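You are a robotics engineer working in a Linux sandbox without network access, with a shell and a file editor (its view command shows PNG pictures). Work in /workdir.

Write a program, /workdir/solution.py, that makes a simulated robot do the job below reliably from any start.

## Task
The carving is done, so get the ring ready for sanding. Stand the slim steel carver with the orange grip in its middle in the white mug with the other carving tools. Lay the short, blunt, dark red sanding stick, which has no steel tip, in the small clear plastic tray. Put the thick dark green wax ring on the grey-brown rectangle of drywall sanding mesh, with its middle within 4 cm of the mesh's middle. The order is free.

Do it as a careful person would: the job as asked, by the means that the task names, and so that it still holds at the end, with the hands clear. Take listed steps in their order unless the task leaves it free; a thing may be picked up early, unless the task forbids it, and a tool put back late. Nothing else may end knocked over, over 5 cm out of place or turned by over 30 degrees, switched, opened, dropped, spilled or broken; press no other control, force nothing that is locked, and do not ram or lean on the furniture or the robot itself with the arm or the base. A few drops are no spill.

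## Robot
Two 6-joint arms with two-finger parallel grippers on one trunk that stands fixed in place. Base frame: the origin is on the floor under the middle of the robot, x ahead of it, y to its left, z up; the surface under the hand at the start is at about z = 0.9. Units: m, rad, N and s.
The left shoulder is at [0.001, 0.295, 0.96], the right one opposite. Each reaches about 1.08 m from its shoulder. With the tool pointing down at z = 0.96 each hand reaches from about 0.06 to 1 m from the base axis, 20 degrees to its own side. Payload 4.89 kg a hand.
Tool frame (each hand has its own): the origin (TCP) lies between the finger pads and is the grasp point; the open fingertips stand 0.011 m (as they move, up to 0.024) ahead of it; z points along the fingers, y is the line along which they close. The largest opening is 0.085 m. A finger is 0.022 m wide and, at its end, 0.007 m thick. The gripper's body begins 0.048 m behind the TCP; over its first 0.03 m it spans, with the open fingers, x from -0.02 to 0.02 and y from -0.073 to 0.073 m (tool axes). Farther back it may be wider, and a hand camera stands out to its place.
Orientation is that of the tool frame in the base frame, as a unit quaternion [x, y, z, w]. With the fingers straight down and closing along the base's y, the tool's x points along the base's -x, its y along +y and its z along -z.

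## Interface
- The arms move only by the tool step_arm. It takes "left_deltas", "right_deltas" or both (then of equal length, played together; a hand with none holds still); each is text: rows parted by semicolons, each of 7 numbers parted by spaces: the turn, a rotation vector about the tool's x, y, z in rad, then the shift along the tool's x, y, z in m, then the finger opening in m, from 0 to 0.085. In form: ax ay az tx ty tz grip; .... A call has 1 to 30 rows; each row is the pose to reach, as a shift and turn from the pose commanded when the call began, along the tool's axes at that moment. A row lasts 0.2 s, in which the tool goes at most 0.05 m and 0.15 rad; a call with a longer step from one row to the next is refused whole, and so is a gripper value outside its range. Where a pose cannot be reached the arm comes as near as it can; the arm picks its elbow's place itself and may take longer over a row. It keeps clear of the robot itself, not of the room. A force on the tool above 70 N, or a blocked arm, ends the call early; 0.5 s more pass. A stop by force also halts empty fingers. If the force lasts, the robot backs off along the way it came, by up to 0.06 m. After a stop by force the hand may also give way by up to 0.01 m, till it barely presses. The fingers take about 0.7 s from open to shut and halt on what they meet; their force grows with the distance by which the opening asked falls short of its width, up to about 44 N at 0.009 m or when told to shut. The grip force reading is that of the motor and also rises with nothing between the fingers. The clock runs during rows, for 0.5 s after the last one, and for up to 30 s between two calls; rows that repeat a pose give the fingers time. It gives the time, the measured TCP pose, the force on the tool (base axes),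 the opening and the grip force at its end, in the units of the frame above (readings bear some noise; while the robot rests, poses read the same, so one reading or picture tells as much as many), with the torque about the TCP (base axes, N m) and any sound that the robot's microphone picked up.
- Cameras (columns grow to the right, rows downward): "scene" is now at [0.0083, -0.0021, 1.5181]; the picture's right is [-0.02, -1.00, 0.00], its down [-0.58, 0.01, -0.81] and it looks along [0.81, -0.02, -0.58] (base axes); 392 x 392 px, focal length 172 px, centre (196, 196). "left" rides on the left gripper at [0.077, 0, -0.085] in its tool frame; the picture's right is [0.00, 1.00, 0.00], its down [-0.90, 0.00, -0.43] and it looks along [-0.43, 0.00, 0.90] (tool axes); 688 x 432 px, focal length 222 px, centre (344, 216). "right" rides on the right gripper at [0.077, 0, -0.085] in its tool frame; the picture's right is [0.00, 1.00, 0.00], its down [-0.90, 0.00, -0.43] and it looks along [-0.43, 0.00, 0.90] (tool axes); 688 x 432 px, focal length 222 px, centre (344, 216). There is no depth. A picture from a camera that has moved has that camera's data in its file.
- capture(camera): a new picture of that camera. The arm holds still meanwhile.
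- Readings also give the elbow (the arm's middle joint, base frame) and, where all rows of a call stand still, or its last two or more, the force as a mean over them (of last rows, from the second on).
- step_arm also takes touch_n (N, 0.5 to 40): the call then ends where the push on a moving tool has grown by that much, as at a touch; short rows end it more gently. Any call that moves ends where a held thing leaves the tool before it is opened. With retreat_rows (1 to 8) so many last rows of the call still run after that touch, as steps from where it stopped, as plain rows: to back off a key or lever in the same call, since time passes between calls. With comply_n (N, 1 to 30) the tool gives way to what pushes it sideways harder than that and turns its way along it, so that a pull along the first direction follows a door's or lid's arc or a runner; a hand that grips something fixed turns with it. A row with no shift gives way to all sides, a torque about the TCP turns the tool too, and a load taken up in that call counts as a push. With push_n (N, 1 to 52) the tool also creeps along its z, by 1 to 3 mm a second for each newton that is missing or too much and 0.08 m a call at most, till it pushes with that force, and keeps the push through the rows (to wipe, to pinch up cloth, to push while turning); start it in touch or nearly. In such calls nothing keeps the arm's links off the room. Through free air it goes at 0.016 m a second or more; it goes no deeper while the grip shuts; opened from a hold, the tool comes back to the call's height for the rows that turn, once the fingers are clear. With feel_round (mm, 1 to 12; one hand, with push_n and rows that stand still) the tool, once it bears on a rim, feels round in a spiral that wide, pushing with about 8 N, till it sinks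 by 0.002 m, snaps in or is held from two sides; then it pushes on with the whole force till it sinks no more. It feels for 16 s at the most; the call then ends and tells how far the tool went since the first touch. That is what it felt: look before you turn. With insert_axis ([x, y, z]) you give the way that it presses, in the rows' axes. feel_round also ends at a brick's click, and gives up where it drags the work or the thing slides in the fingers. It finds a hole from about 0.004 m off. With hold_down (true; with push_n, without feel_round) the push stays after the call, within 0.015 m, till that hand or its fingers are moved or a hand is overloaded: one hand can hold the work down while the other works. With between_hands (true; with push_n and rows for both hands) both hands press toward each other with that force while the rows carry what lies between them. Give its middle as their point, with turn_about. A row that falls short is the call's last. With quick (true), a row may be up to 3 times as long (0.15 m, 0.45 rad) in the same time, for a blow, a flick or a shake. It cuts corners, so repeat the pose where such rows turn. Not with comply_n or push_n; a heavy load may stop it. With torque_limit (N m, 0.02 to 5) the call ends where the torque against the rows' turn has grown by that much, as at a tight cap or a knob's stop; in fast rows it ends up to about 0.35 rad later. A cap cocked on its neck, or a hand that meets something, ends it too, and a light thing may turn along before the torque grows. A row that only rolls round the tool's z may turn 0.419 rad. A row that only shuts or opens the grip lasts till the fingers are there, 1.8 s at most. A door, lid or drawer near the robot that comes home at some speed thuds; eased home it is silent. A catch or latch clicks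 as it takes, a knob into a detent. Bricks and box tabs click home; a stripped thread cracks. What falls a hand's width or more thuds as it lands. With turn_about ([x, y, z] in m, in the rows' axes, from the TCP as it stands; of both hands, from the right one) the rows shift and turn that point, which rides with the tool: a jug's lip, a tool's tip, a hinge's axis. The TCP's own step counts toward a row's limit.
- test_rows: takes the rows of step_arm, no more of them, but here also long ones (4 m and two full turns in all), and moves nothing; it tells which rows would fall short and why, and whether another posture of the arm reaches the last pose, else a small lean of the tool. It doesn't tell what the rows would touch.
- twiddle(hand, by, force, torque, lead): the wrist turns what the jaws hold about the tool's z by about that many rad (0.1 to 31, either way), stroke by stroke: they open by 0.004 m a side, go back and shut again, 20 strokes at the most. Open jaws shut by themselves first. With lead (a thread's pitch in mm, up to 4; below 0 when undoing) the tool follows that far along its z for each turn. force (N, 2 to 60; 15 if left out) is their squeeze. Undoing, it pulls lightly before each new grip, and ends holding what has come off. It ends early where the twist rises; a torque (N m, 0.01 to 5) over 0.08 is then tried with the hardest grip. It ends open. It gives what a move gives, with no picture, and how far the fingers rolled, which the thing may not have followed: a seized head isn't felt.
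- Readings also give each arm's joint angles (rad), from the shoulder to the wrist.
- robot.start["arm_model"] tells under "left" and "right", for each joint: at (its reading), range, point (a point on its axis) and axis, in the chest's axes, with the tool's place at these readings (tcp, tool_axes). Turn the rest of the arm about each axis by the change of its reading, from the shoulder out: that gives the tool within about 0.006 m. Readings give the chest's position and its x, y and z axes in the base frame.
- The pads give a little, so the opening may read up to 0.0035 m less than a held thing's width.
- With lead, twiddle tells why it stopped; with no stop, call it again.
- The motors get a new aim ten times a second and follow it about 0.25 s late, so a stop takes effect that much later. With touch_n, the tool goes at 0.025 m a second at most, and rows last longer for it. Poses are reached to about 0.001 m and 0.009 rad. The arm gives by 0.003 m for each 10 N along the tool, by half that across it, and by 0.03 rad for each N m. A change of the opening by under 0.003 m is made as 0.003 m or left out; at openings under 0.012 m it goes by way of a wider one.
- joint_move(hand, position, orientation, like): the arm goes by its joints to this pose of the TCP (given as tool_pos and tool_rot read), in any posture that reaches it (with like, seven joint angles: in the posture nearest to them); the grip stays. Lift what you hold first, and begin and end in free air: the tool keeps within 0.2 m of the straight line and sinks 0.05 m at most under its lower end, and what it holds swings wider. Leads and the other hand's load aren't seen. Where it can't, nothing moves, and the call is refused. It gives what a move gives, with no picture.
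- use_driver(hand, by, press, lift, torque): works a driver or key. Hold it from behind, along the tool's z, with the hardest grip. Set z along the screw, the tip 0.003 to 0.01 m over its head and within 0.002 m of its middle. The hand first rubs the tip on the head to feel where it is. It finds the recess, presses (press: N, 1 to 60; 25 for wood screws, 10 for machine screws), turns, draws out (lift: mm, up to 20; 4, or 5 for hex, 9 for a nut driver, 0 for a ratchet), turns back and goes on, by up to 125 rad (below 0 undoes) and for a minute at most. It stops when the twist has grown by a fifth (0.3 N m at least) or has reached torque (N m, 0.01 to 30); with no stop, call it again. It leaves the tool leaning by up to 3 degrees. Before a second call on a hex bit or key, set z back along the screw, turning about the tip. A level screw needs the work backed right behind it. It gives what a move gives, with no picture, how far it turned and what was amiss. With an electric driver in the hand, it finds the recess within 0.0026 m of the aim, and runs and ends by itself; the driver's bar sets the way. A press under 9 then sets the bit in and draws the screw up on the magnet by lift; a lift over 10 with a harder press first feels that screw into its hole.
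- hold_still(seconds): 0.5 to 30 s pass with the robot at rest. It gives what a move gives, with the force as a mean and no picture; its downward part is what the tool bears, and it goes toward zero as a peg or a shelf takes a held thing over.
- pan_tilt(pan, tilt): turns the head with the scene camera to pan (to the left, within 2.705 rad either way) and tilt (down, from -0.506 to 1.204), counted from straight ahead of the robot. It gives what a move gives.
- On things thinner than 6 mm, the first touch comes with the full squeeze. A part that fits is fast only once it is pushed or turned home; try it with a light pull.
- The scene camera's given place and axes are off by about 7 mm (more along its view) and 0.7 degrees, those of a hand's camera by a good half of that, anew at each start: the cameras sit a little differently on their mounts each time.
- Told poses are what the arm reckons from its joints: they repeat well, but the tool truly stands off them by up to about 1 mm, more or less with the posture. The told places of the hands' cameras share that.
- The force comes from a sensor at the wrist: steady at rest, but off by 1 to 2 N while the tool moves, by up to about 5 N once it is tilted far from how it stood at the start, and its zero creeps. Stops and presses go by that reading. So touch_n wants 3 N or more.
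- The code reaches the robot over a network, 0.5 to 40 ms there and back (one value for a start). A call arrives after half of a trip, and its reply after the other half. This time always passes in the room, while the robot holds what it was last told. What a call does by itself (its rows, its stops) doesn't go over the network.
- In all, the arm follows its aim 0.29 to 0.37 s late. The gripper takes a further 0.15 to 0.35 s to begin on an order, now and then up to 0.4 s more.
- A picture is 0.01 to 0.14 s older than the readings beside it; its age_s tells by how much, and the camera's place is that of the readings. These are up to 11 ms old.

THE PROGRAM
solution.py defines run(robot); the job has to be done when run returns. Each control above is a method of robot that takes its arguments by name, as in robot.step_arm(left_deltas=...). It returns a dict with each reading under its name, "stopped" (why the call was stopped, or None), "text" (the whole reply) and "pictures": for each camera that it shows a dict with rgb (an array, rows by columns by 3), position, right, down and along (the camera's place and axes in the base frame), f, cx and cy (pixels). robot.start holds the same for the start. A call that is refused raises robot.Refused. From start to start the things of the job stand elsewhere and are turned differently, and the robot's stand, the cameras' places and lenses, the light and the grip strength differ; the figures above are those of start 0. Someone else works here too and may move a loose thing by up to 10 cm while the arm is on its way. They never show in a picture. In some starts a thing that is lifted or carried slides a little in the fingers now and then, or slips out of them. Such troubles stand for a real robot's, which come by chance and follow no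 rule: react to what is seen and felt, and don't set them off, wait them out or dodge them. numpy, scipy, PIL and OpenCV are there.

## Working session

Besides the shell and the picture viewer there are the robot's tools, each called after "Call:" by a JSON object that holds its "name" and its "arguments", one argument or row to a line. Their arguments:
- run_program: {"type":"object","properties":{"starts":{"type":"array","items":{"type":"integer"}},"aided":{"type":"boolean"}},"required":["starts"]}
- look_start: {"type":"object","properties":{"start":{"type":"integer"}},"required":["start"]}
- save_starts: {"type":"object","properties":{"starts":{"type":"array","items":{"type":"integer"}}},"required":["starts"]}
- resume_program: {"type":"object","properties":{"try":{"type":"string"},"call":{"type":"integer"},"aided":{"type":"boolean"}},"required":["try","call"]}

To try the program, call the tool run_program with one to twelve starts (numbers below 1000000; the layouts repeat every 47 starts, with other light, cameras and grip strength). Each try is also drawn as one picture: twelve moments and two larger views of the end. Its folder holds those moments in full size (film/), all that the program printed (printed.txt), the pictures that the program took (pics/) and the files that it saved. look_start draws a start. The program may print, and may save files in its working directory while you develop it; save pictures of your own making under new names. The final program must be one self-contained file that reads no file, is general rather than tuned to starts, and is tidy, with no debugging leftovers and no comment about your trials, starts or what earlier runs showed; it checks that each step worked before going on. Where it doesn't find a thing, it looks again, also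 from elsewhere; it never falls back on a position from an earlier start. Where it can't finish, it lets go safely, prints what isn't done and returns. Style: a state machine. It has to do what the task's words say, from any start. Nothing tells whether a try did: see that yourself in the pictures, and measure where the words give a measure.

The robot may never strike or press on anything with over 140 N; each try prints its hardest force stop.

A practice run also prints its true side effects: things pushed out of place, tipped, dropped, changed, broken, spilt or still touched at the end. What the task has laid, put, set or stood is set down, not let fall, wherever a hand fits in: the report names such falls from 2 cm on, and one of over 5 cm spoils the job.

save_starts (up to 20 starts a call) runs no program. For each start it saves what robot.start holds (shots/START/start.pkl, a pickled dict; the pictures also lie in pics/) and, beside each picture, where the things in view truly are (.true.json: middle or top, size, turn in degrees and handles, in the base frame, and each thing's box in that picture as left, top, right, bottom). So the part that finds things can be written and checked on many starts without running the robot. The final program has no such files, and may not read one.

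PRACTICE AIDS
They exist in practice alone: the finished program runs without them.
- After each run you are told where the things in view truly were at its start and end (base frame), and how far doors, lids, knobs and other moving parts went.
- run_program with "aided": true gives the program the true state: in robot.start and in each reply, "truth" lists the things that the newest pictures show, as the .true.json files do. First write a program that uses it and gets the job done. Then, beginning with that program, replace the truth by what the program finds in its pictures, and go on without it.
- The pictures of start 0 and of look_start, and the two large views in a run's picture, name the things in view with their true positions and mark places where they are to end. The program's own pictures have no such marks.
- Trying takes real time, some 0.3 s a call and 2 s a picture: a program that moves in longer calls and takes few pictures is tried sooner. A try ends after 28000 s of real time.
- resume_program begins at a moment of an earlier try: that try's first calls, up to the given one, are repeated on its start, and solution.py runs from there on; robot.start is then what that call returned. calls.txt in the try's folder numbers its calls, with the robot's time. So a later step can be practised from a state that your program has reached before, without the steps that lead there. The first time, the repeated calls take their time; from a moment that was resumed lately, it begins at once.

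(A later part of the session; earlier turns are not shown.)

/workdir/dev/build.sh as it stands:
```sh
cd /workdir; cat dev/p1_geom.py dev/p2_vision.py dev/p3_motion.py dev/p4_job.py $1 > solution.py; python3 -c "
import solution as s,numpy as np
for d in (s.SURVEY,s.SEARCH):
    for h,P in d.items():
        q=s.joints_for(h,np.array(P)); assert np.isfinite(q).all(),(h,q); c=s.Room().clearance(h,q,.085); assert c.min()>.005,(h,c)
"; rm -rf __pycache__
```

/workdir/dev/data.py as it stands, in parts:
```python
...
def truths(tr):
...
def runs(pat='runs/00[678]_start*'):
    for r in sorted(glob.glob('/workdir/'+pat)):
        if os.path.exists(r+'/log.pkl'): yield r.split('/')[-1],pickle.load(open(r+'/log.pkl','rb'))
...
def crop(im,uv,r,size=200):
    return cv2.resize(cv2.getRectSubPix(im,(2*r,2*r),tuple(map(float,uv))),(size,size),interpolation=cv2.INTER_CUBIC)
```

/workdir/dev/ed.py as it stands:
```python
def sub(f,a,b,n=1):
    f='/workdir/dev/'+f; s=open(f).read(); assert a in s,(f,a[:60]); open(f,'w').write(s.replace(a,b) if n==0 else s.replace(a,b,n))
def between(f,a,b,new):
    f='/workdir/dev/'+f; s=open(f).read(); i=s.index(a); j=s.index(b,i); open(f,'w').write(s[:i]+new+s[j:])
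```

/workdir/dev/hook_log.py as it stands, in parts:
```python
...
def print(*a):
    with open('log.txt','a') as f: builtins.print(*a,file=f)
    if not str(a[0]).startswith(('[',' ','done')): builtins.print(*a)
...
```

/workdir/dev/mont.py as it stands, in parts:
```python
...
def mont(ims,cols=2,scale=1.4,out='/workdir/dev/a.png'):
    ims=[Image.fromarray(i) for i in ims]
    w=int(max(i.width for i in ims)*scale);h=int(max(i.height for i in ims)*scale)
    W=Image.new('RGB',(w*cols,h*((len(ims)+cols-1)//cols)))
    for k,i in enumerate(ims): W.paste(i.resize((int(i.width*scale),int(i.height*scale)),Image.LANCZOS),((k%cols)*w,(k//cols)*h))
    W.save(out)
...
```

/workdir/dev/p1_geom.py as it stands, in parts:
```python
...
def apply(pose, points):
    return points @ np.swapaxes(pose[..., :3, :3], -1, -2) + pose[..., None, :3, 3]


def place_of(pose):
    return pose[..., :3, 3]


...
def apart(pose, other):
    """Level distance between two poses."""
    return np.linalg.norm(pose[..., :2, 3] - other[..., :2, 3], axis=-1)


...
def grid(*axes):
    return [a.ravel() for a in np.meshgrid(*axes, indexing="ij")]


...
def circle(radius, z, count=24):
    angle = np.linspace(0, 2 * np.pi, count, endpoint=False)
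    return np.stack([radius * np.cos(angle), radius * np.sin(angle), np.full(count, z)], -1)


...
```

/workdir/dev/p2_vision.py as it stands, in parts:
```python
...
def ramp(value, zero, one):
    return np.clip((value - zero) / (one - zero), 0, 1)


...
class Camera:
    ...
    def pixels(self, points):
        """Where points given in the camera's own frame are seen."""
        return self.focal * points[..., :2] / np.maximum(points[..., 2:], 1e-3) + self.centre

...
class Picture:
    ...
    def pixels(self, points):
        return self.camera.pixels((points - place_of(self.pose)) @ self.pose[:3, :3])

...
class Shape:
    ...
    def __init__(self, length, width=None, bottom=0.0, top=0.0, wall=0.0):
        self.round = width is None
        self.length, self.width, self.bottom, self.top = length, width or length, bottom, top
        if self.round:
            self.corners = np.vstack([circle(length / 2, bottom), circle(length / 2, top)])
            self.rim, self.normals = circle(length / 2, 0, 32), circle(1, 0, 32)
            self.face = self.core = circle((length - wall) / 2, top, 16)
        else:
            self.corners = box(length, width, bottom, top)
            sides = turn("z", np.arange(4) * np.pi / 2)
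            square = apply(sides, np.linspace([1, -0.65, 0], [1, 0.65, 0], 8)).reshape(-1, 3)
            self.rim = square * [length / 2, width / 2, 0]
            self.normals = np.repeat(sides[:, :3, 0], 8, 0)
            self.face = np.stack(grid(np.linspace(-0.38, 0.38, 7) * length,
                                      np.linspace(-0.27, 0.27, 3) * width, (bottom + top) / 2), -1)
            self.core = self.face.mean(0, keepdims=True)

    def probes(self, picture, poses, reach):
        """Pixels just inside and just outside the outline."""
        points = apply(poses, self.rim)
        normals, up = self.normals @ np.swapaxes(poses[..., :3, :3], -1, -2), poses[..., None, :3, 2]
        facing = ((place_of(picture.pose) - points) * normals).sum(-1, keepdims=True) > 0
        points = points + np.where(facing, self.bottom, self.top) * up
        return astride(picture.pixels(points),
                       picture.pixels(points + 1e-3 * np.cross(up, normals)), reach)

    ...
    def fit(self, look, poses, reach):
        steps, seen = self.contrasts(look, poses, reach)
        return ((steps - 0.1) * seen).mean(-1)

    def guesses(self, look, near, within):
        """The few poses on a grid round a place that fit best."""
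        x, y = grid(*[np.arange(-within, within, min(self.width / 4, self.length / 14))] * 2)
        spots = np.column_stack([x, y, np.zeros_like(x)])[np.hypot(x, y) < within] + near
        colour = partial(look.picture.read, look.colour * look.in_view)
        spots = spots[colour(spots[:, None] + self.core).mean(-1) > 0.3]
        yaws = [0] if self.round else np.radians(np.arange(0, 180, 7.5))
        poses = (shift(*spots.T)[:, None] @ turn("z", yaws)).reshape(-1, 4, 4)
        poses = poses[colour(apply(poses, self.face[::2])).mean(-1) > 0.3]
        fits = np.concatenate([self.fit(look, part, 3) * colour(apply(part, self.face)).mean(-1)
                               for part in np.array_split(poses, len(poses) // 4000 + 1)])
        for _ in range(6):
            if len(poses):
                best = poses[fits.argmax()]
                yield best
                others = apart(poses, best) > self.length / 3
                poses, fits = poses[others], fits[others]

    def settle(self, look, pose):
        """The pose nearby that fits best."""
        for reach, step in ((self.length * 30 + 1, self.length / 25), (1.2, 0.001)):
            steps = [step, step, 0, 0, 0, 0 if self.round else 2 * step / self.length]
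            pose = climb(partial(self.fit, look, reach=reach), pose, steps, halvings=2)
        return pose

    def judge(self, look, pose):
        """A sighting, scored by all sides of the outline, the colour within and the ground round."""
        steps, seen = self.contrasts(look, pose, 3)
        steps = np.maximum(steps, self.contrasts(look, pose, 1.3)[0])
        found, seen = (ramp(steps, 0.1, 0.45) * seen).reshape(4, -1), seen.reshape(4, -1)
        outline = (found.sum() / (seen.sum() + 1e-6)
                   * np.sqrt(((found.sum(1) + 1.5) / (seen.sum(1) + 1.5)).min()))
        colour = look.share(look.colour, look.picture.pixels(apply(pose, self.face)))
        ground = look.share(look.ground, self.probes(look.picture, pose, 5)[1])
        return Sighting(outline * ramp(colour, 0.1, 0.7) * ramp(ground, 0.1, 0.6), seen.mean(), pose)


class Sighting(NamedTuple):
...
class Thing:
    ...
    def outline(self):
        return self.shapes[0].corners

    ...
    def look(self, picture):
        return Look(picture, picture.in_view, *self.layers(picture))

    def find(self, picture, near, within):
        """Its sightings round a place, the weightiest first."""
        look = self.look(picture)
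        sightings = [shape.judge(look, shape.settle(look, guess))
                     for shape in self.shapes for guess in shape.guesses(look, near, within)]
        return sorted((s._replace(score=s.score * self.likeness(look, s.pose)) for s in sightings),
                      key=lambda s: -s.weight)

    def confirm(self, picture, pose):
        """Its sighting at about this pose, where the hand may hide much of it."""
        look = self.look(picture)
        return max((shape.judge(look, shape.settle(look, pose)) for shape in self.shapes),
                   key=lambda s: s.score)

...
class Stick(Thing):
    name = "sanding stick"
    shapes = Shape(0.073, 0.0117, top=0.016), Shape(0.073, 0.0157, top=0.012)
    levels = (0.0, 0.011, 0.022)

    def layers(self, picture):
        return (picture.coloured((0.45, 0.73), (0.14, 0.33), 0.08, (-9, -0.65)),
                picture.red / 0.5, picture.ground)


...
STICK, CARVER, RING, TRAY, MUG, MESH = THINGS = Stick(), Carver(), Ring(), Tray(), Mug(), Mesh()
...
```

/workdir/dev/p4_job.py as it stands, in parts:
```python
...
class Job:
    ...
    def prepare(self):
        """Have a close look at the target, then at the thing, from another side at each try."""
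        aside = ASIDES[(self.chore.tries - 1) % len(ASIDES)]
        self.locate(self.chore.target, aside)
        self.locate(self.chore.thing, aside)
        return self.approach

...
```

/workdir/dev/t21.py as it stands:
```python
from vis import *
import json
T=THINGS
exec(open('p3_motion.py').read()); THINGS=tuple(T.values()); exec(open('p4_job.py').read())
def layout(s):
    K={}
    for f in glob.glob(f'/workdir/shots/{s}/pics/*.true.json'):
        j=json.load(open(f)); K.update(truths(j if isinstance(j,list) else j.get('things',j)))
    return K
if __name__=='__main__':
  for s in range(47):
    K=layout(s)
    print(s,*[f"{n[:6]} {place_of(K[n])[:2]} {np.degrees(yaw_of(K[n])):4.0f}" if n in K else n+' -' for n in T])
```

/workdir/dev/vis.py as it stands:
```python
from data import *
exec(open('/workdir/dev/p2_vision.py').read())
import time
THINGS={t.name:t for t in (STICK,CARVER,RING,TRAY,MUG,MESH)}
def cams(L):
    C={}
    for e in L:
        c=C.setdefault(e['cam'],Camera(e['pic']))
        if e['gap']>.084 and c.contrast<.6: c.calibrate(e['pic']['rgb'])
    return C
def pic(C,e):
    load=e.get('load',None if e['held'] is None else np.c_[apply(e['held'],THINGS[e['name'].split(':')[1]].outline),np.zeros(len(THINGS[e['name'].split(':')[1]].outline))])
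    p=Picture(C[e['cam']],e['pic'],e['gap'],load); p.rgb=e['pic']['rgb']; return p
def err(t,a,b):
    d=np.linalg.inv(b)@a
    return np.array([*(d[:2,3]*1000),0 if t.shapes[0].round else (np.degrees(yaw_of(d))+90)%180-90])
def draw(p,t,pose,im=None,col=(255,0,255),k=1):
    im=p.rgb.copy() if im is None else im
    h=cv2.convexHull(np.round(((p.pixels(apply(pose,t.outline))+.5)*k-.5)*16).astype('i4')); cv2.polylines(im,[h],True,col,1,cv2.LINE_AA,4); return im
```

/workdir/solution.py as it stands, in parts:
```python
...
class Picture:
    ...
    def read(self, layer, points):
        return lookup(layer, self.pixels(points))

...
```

View /workdir/runs/016_start165/film.png

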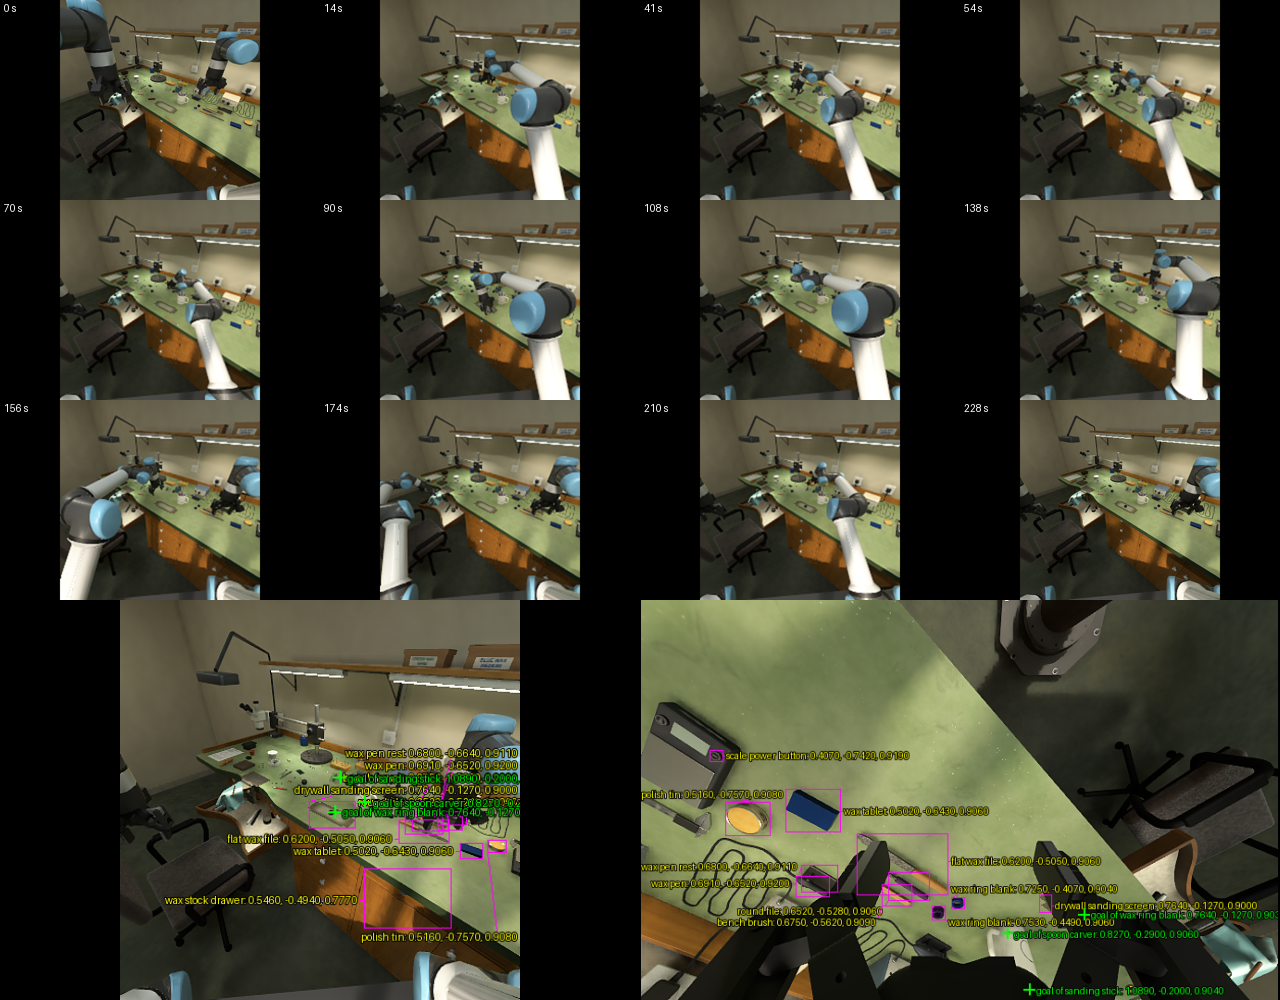

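```bash
cd /workdir/dev; export OMP_NUM_THREADS=1; cat t20.py; cat > t27.py <<'E'
from t21 import *
for r,L in runs('runs/0*'):
    s=int(r.split('start')[1])%47; K0=layout(s); seen=set()
    for k,e in enumerate(L):
        for n,P in truths(e['truth']).items():
            if n not in seen and n in K0 and (n in T or n=='needle') and apart(P,K0[n])>.006: print(r,n,k,e['name'],round(1000*apart(P,K0[n])))
            seen.add(n)
E
python3 t27.py | tail -30
```

```text
"""weights of a thing in its close views"""
from vis import *
t=[v for k,v in THINGS.items() if sys.argv[2] in k][0]
for r,L in runs('runs/'+sys.argv[1]):
    C=cams(L); o=[]; T=L[-1]['at'][t.name]
    for k,e in enumerate(L):
        if e['held'] is not None or k<4: continue
        if np.linalg.norm(e['pic']['position'][:2]-T[:2,3])>float(sys.argv[3]): continue
        p=pic(C,e); S=t.find(p,place_of(T),.05)
        o.append(f"{k}:{S[0].score:.2f}/{S[0].seen:.1f}" if S else f'{k}:-')
    print(r,*o)
```

```bash
cd /workdir/dev; export OMP_NUM_THREADS=1; cat > t28.py <<'E'
from vis import *
ims=[]
for r,L in runs('runs/'+sys.argv[1]):
    C=cams(L); out=[]
    for k,e in enumerate(L):
        if e['name'][:2] not in('pr','ch','re'): continue
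        p=pic(C,e); K=truths(e['truth']) or L[min(k+1,len(L)-1)]['at']
        if 'tray' not in K: continue
        uv=p.pixels(place_of(K['tray']))
        if abs(uv[0]-344)>15 or np.linalg.norm(place_of(p.pose)-place_of(K['tray']))>.235: continue
        s=TRAY.find(p,place_of(K['tray']),.06); w=s[0].weight if s else 0; out.append(f"{e['name'][:2]}{k}:{w:.2f}")
        if w<.7: ims.append(crop(draw(p,TRAY,s[0].pose) if s else p.rgb,uv,85,240))
    print(r,*out)
mont(ims[:12],min(6,len(ims)),1)
E
timeout 560 python3 t28.py '01[56]*'
```

```text
015_start149 pr5:1.00 ch11:1.00 ch12:1.00 re31:1.00 re32:1.00
015_start155 pr5:1.00 ch9:1.00 ch10:1.00 re24:1.00 re25:1.00
015_start164 pr5:1.00 ch9:1.00 ch10:1.00 re26:1.00 re27:1.00
015_start165 pr5:1.00 ch9:1.00 ch10:1.00 re29:1.00 re30:1.00
015_start167 pr5:1.00 ch11:1.00 ch12:1.00 re26:1.00 re27:1.00
015_start169 pr6:1.00 ch10:1.00 ch11:1.00 re25:1.00 re26:1.00
015_start172 pr5:1.00 ch9:1.00 ch10:1.00 re24:1.00 re25:1.00
015_start180 pr5:1.00 ch9:1.00 ch10:1.00 re24:1.00 re25:1.00
016_start149 pr5:1.00 ch9:1.00 ch10:1.00 re29:1.00 re30:1.00
016_start157 pr5:0.28 ch9:1.00 ch10:1.00 re24:1.00 re25:1.00
016_start158 pr5:1.00 ch11:1.00 ch12:1.00 ch13:1.00 ch14:1.00 re28:1.00 re29:1.00 re30:1.00
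016_start165 pr5:1.00 ch9:1.00 ch10:1.00 re29:1.00 re30:1.00
016_start170 pr5:1.00 ch9:1.00 ch10:0.41 re25:1.00 re26:0.39 re27:1.00
016_start184 pr5:0.28 ch11:1.00 ch12:1.00 re26:1.00 re27:1.00
```

View /workdir/dev/a.png

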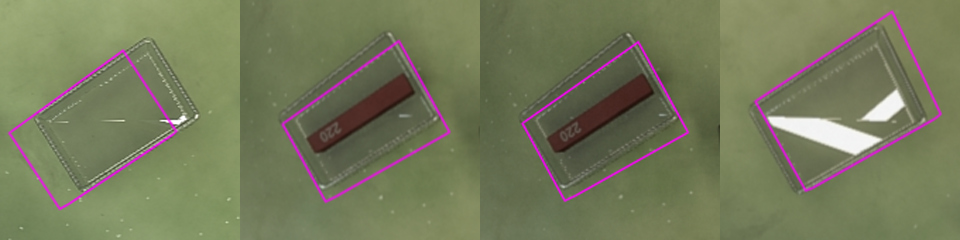

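```bash
cd /workdir/dev; export OMP_NUM_THREADS=1; cat > t29.py <<'E'
"""close views, several grid phases: share of sure and right finds; survey: best weight"""
from vis import *
rng=np.random.default_rng(1); R={n:[] for n in THINGS}; S={n:[] for n in THINGS}
D=dict(mug=.18,tray=.2,mesh=.25,carver=.22,ring=.18); D['sanding stick']=.2
for r,L in runs('runs/'+sys.argv[1]):
    C=cams(L); best={}
    for k,e in enumerate(L):
        K=truths(e['truth']); st=e['name'][:2]
        if st not in('pr','ch','su'): continue
        p=pic(C,e)
        for n in('tray','mug','mesh'):
            t=THINGS[n]
            if n not in K: continue
            c=place_of(K[n])+[0,0,t.outline[:,2].max()]
            if abs(p.pixels(c)[0]-344)<15 and abs(np.linalg.norm(place_of(p.pose)-c)-D[n])<.015:
                for _ in range(4):
                    s=t.find(p,place_of(K[n])+[*rng.uniform(-.01,.01,2),0],.06)
                    R[n].append((s[0].weight,apart(s[0].pose,K[n])) if s else (0,1))
            elif st=='su':
                s=[x for x in t.find(p,[*place_of(p.tool)[:2],.9],.42)]
                S[n].append((max([x.weight for x in s if apart(x.pose,K[n])<.015]+[0]),max([x.weight for x in s if apart(x.pose,K[n])>=.015]+[0])))
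for n in('tray','mug','mesh'):
    a=np.array(R[n]); b=np.array(S[n]); ok=a[:,0]>.65
    print(n,len(a),'miss',(~ok).sum(),'max err',round(1000*a[ok,1].max(),1),'| survey',len(b),'sure',(b[:,0]>.65).sum(),'false sure',(b[:,1]>.65).sum(),'false likely',(b[:,1]>.25).sum())
E
timeout 560 python3 t29.py '01[56]*' > /tmp/old.txt & sleep 3; python3 - <<'E'
from ed import *
f='p2_vision.py'
sub(f,'''        x, y = grid(*[np.arange(-within, within, min(self.width / 4, self.length / 14))] * 2)
''','''        step = min(self.width / 4, self.length / 14)
        distance = np.linalg.norm(place_of(look.picture.pose) - near - [0, 0, self.top])
        reach = max(3, 0.7 * step * look.picture.camera.focal / distance)
        x, y = grid(*[np.arange(-within, within, step)] * 2)
''')
sub(f,'''        fits = np.concatenate([self.fit(look, part, 3) * colour(apply(part, self.face)).mean(-1)
''','''        fits = np.concatenate([self.fit(look, part, reach) * colour(apply(part, self.face)).mean(-1)
''')
sub(f,'''        normals, up = self.normals @ np.swapaxes(poses[..., :3, :3], -1, -2), poses[..., None, :3, 2]
''','''        normals = self.normals @ np.swapaxes(poses[..., :3, :3], -1, -2)
        up = poses[..., None, :3, 2]
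''')
sub(f,'''"""A sighting, scored by all sides of the outline, the colour within and the ground round."""''','''"""A sighting, scored by the outline's sides, the colour within and the ground round it."""''')
sub(f,'''        return Sighting(outline * ramp(colour, 0.1, 0.7) * ramp(ground, 0.1, 0.6), seen.mean(), pose)
''','''        score = outline * ramp(colour, 0.1, 0.7) * ramp(ground, 0.1, 0.6)
        return Sighting(score, seen.mean(), pose)
''')
E
timeout 550 python3 t29.py '01[56]*'; wait; echo OLD; cat /tmp/old.txt
```

```text
tray 176 miss 0 max err 3.8 | survey 99 sure 54 false sure 0 false likely 68
mug 168 miss 0 max err 2.8 | survey 85 sure 11 false sure 0 false likely 15
mesh 132 miss 19 max err 3.1 | survey 95 sure 52 false sure 0 false likely 4
OLD
tray 176 miss 3 max err 3.9 | survey 99 sure 54 false sure 0 false likely 71
mug 168 miss 0 max err 2.8 | survey 85 sure 11 false sure 0 false likely 15
mesh 132 miss 23 max err 3.0 | survey 95 sure 52 false sure 0 false likely 4
```

```bash
cd /workdir/dev; export OMP_NUM_THREADS=1; python3 - <<'E'
from vis import *
for r,L in runs('runs/01[56]*'):
    C=cams(L); o=[]
    for k,e in enumerate(L):
        if e['name'] not in('prepare:ring','check:ring'): continue
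        K=truths(e['truth']); p=pic(C,e)
        for n in('mesh','ring'):
            if n in K and np.linalg.norm(place_of(p.pose)-place_of(K[n]))<.28:
                s=THINGS[n].find(p,[*place_of(K[n])[:2],.9],.06); o.append(f"{k}{n[0]}:{s[0].weight if s else 0:.2f}")
    print(r,*o)
E
cd ..; sh dev/build.sh; awk 'length>100{print FNR": "$0}' solution.py; python3 - <<'E'
import ast,re,collections
src=open('/workdir/solution.py').read(); tree=ast.parse(src)
names=[n.name for n in ast.walk(tree) if isinstance(n,(ast.FunctionDef,ast.ClassDef))]+[n.id for n in ast.walk(tree) if isinstance(n,ast.Name) and isinstance(n.ctx,ast.Store)]+[a.asname or a.name for n in ast.walk(tree) if isinstance(n,(ast.Import,ast.ImportFrom)) for a in n.names]+[n.attr for n in ast.walk(tree) if isinstance(n,ast.Attribute) and isinstance(n.ctx,ast.Store)]
used={n.id for n in ast.walk(tree) if isinstance(n,ast.Name) and isinstance(n.ctx,ast.Load)}|{n.attr for n in ast.walk(tree) if isinstance(n,ast.Attribute) and isinstance(n.ctx,ast.Load)}
print('unused',set(names)-used)
for f in ast.walk(tree):
    if isinstance(f,ast.FunctionDef):
        st={n.id for n in ast.walk(f) if isinstance(n,ast.Name) and isinstance(n.ctx,ast.Store)}; ld={n.id for n in ast.walk(f) if isinstance(n,ast.Name) and isinstance(n.ctx,ast.Load)}
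        if st-ld-{'_'}: print(f.name,st-ld)
for m in re.finditer(r'(\n+)# -----+ (\w+)',src): print(m.group(2),len(m.group(1)),end='; ')
E
```

```text
015_start149 22m:0.82 23r:1.00 24r:0.97 30m:1.00 30r:1.00
015_start155 18m:0.82 19r:1.00 20r:0.96 23m:0.82 23r:1.00
015_start164 20m:0.82 21r:1.00 22r:0.94 25m:0.82 25r:1.00
015_start165 20m:0.82 21r:1.00 22r:0.95 28m:1.00 28r:1.00
015_start167 20m:0.82 21r:1.00 22r:0.99 25m:1.00 25r:1.00
015_start169 19m:0.82 20r:1.00 21r:0.89 24m:1.00 24r:1.00
015_start172 18m:1.00 19r:1.00 20r:0.99 23m:1.00 23r:1.00
015_start180 18m:0.82 19r:1.00 20r:0.97 23m:0.18 23r:1.00
016_start149 20m:0.82 21r:1.00 22r:0.94 28m:0.82 28r:1.00
016_start157 18m:0.82 19r:1.00 20r:0.94 23m:1.00 23r:1.00
016_start158 22m:0.82 23r:1.00 24r:0.98 27m:1.00 27r:1.00
016_start165 20m:0.82 21r:1.00 22r:0.95 28m:0.82 28r:1.00
016_start170 18m:0.82 19m:1.00 20r:1.00 21r:0.95 24m:1.00 24r:1.00
016_start184 20m:1.00 21r:1.00 22r:0.90 25m:1.00 25r:1.00
unused {'_', '__init__'}
geometry 3; arm 3; pictures 4; things 3; motion 1; chores 3; scene 3; job 3; 
```

```bash
cd /workdir/dev; export OMP_NUM_THREADS=1; python3 - <<'E'
from ed import *
import re
f='p2_vision.py'
sub(f,'''        for reach, step in ((self.length * 30 + 1, self.length / 25), (1.2, 0.001)):
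''','''        for reach, step in np.geomspace((self.length * 30 + 1, self.length / 25), (1.2, 0.001), 3):
''')
for i,n in enumerate(['p1_geom.py','p2_vision.py','p3_motion.py','p4_job.py']):
    s=open(n).read().strip('\n')+'\n'; open(n,'w').write(('\n\n' if i else '')+s)
E
timeout 550 python3 t29.py '01[56]*' & python3 - <<'E'
from vis import *
W={n:[] for n in THINGS}
for r,L in runs('runs/01[56]*'):
    C=cams(L)
    for k,e in enumerate(L):
        st,n=e['name'].split(':'); K=truths(e['truth'])
        if n not in K or st not in('prepare','approach'): continue
        p=pic(C,e); t=THINGS[n]
        if e['gap']<.06: s=t.confirm(p,e['at'][n]); W[n].append((1,s.score,apart(s.pose,K[n])))
        elif abs(p.pixels(place_of(K[n]))[0]-344)<15 and np.linalg.norm(place_of(p.pose)-place_of(K[n]))<.24:
            s=t.find(p,[*place_of(K[n])[:2],.9],.06); W[n].append((0,s[0].weight,apart(s[0].pose,K[n])) if s else (0,0,0))
for n,a in W.items():
    if a:
        a=np.array(a)
        for h in(0,1): b=a[a[:,0]==h]; print(n,'hover' if h else 'close',len(b),np.sort(b[:,1])[:5],round(1000*b[b[:,1]>.5,2].max(),1))
E
wait
```

```text
sanding stick close 14 [1. 1. 1. 1. 1.] 3.0
sanding stick hover 14 [1. 1. 1. 1. 1.] 2.4
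carver close 14 [1. 1. 1. 1. 1.] 2.0
carver hover 14 [1. 1. 1. 1. 1.] 2.7
ring close 36 [0.84 0.87 0.89 0.89 0.9 ] 3.5
ring hover 18 [0.3  0.3  0.3  0.31 0.38] 1.9
tray 176 miss 0 max err 3.9 | survey 99 sure 55 false sure 0 false likely 68
mug 168 miss 0 max err 2.8 | survey 85 sure 11 false sure 0 false likely 15
mesh 132 miss 18 max err 3.0 | survey 95 sure 53 false sure 0 false likely 5
```

```bash
cd /workdir/dev; export OMP_NUM_THREADS=1; python3 - <<'E'
from vis import *
ims=[]; rng=np.random.default_rng(0)
for pat,k in(('015_start180',23),('015_start180',18),('016_start170',18)):
    r,L=next(runs('runs/'+pat)); C=cams(L); e=L[k]; K=truths(e['truth']); p=pic(C,e); look=MESH.look(p); sh=MESH.shapes[0]; seen=set()
    for i in range(12):
        s=MESH.find(p,place_of(K['mesh'])+[*rng.uniform(-.01,.01,2)*(i>0),0],.06)[0]
        key=round(s.weight,1)
        if key not in seen:
            seen.add(key); print(pat,k,round(s.weight,2),err(MESH,s.pose,K['mesh']),[round(float(sh.fit(look,P,q)),2) for q in(8,1.2) for P in(s.pose,K['mesh'])]); ims.append(crop(draw(p,MESH,s.pose),p.pixels(place_of(K['mesh'])),140,300))
mont(ims[:10],5,1)
E
```

```text
015_start180 23 0.18 [30.26  0.14  0.29] [0.25, 0.58, 0.18, 0.35]
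015_start180 23 0.82 [-2.88  0.1   0.17] [0.58, 0.58, 0.41, 0.35]
015_start180 18 0.82 [-2.8   0.21  0.17] [0.57, 0.58, 0.41, 0.33]
016_start170 18 0.82 [-1.19 -1.06  0.04] [0.58, 0.58, 0.41, 0.36]
```

View /workdir/dev/a.png

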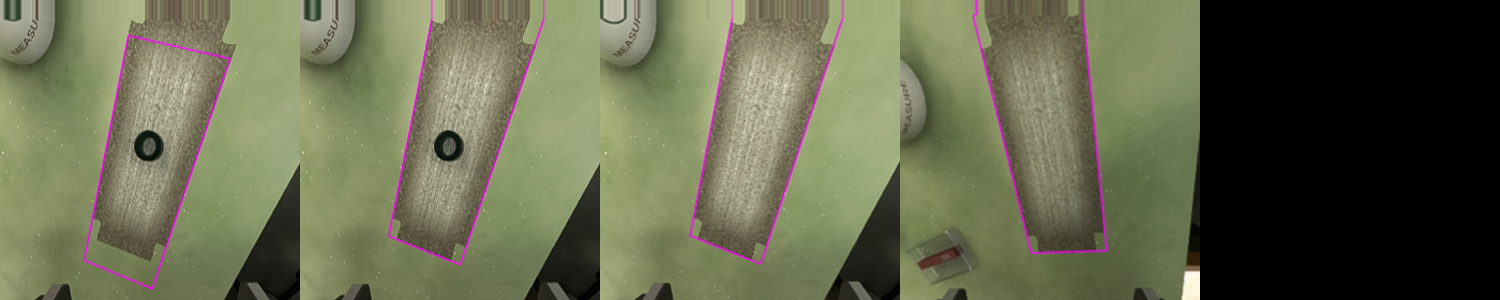

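```bash
cd /workdir/dev; export OMP_NUM_THREADS=1; python3 - <<'E'
from ed import *
sub('p2_vision.py','self.core = self.face.mean(0, keepdims=True)','self.core = circle(0.27 * width, (bottom + top) / 2, 5)')
E
timeout 550 python3 t29.py '01[56]*' & timeout 550 python3 - <<'E'
from vis import *
W={n:[] for n in('sanding stick','carver')}; t0=time.time()
for r,L in runs('runs/01[456]*'):
    C=cams(L); K={}
    for e in L[:7]: K.update(truths(e['truth']))
    P=[pic(C,e) for e in L[:4]]
    for n in W:
        s=[x for p in P for x in THINGS[n].find(p,[*place_of(p.tool)[:2],.9],.42)]
        W[n].append((max([x.weight for x in s if apart(x.pose,K[n])<.015]+[0]),max([x.weight for x in s if apart(x.pose,K[n])>=.015]+[0])))
for n in W: print(n,np.array(W[n]).T)
print(time.time()-t0)
E
wait
```

```text
sanding stick [[1.   1.   1.   1.   1.   1.   1.   1.   1.   1.   1.   1.   1.   1.   1.   1.   1.   1.  ]
 [0.31 0.11 0.05 0.59 0.17 0.29 0.16 0.27 0.   0.39 0.16 0.29 0.17 0.28 0.25 0.31 0.5  0.35]]
carver [[1.   1.   1.   1.   1.   1.   1.   1.   1.   0.97 1.   1.   1.   1.   1.   1.   1.   1.  ]
 [0.37 0.03 0.   0.2  0.13 0.   0.02 0.03 0.06 0.03 0.03 0.   0.14 0.02 0.   0.02 0.01 0.54]]
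20.761845588684082
tray 176 miss 0 max err 3.9 | survey 99 sure 54 false sure 0 false likely 68
mug 168 miss 0 max err 2.8 | survey 85 sure 11 false sure 0 false likely 15
mesh 132 miss 16 max err 3.0 | survey 95 sure 53 false sure 0 false likely 6
```

```bash
cd /workdir/dev; export OMP_NUM_THREADS=1; timeout 550 python3 - <<'E'
from vis import *
rng=np.random.default_rng(0); W=[]
for r,L in runs('runs/01[1-6]*'):
    C=cams(L)
    for k,e in enumerate(L):
        K=truths(e['truth'])
        if e['name'] in('prepare:ring','check:ring') and 'mesh' in K and abs(np.linalg.norm(e['pic']['position']-place_of(K['mesh']))-.25)<.006:
            p=pic(C,e); w=[max([s.weight for s in MESH.find(p,place_of(K['mesh'])+[*rng.uniform(-.01,.01,2),0],.06)]+[0]) for _ in range(5)]; W+=w
            if min(w)<.65: print(r,k,e['name'],np.array(w))
print(len(W),np.percentile(W,[0,2,10,50]))
E
cd ..; sh dev/build.sh; awk 'length>100{print FNR": "$0}' solution.py; md5sum solution.py; tail -5 solution.py
```

```text
420 [0.79 0.81 0.82 1.  ]
f75441b0341c710a0bd0ed3d73b807eb  solution.py
        return chore.is_done(self.scene, (self.locate(chore.target, aside) for aside in ASIDES))


def run(robot):
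    Job(robot).run()
```

```bash
cd /workdir; md5sum solution.py; grep -c "pickle\|truth\|open(" solution.py; cp solution.py dev/old/final_a.py
```

```text
f75441b0341c710a0bd0ed3d73b807eb  solution.py
0
```

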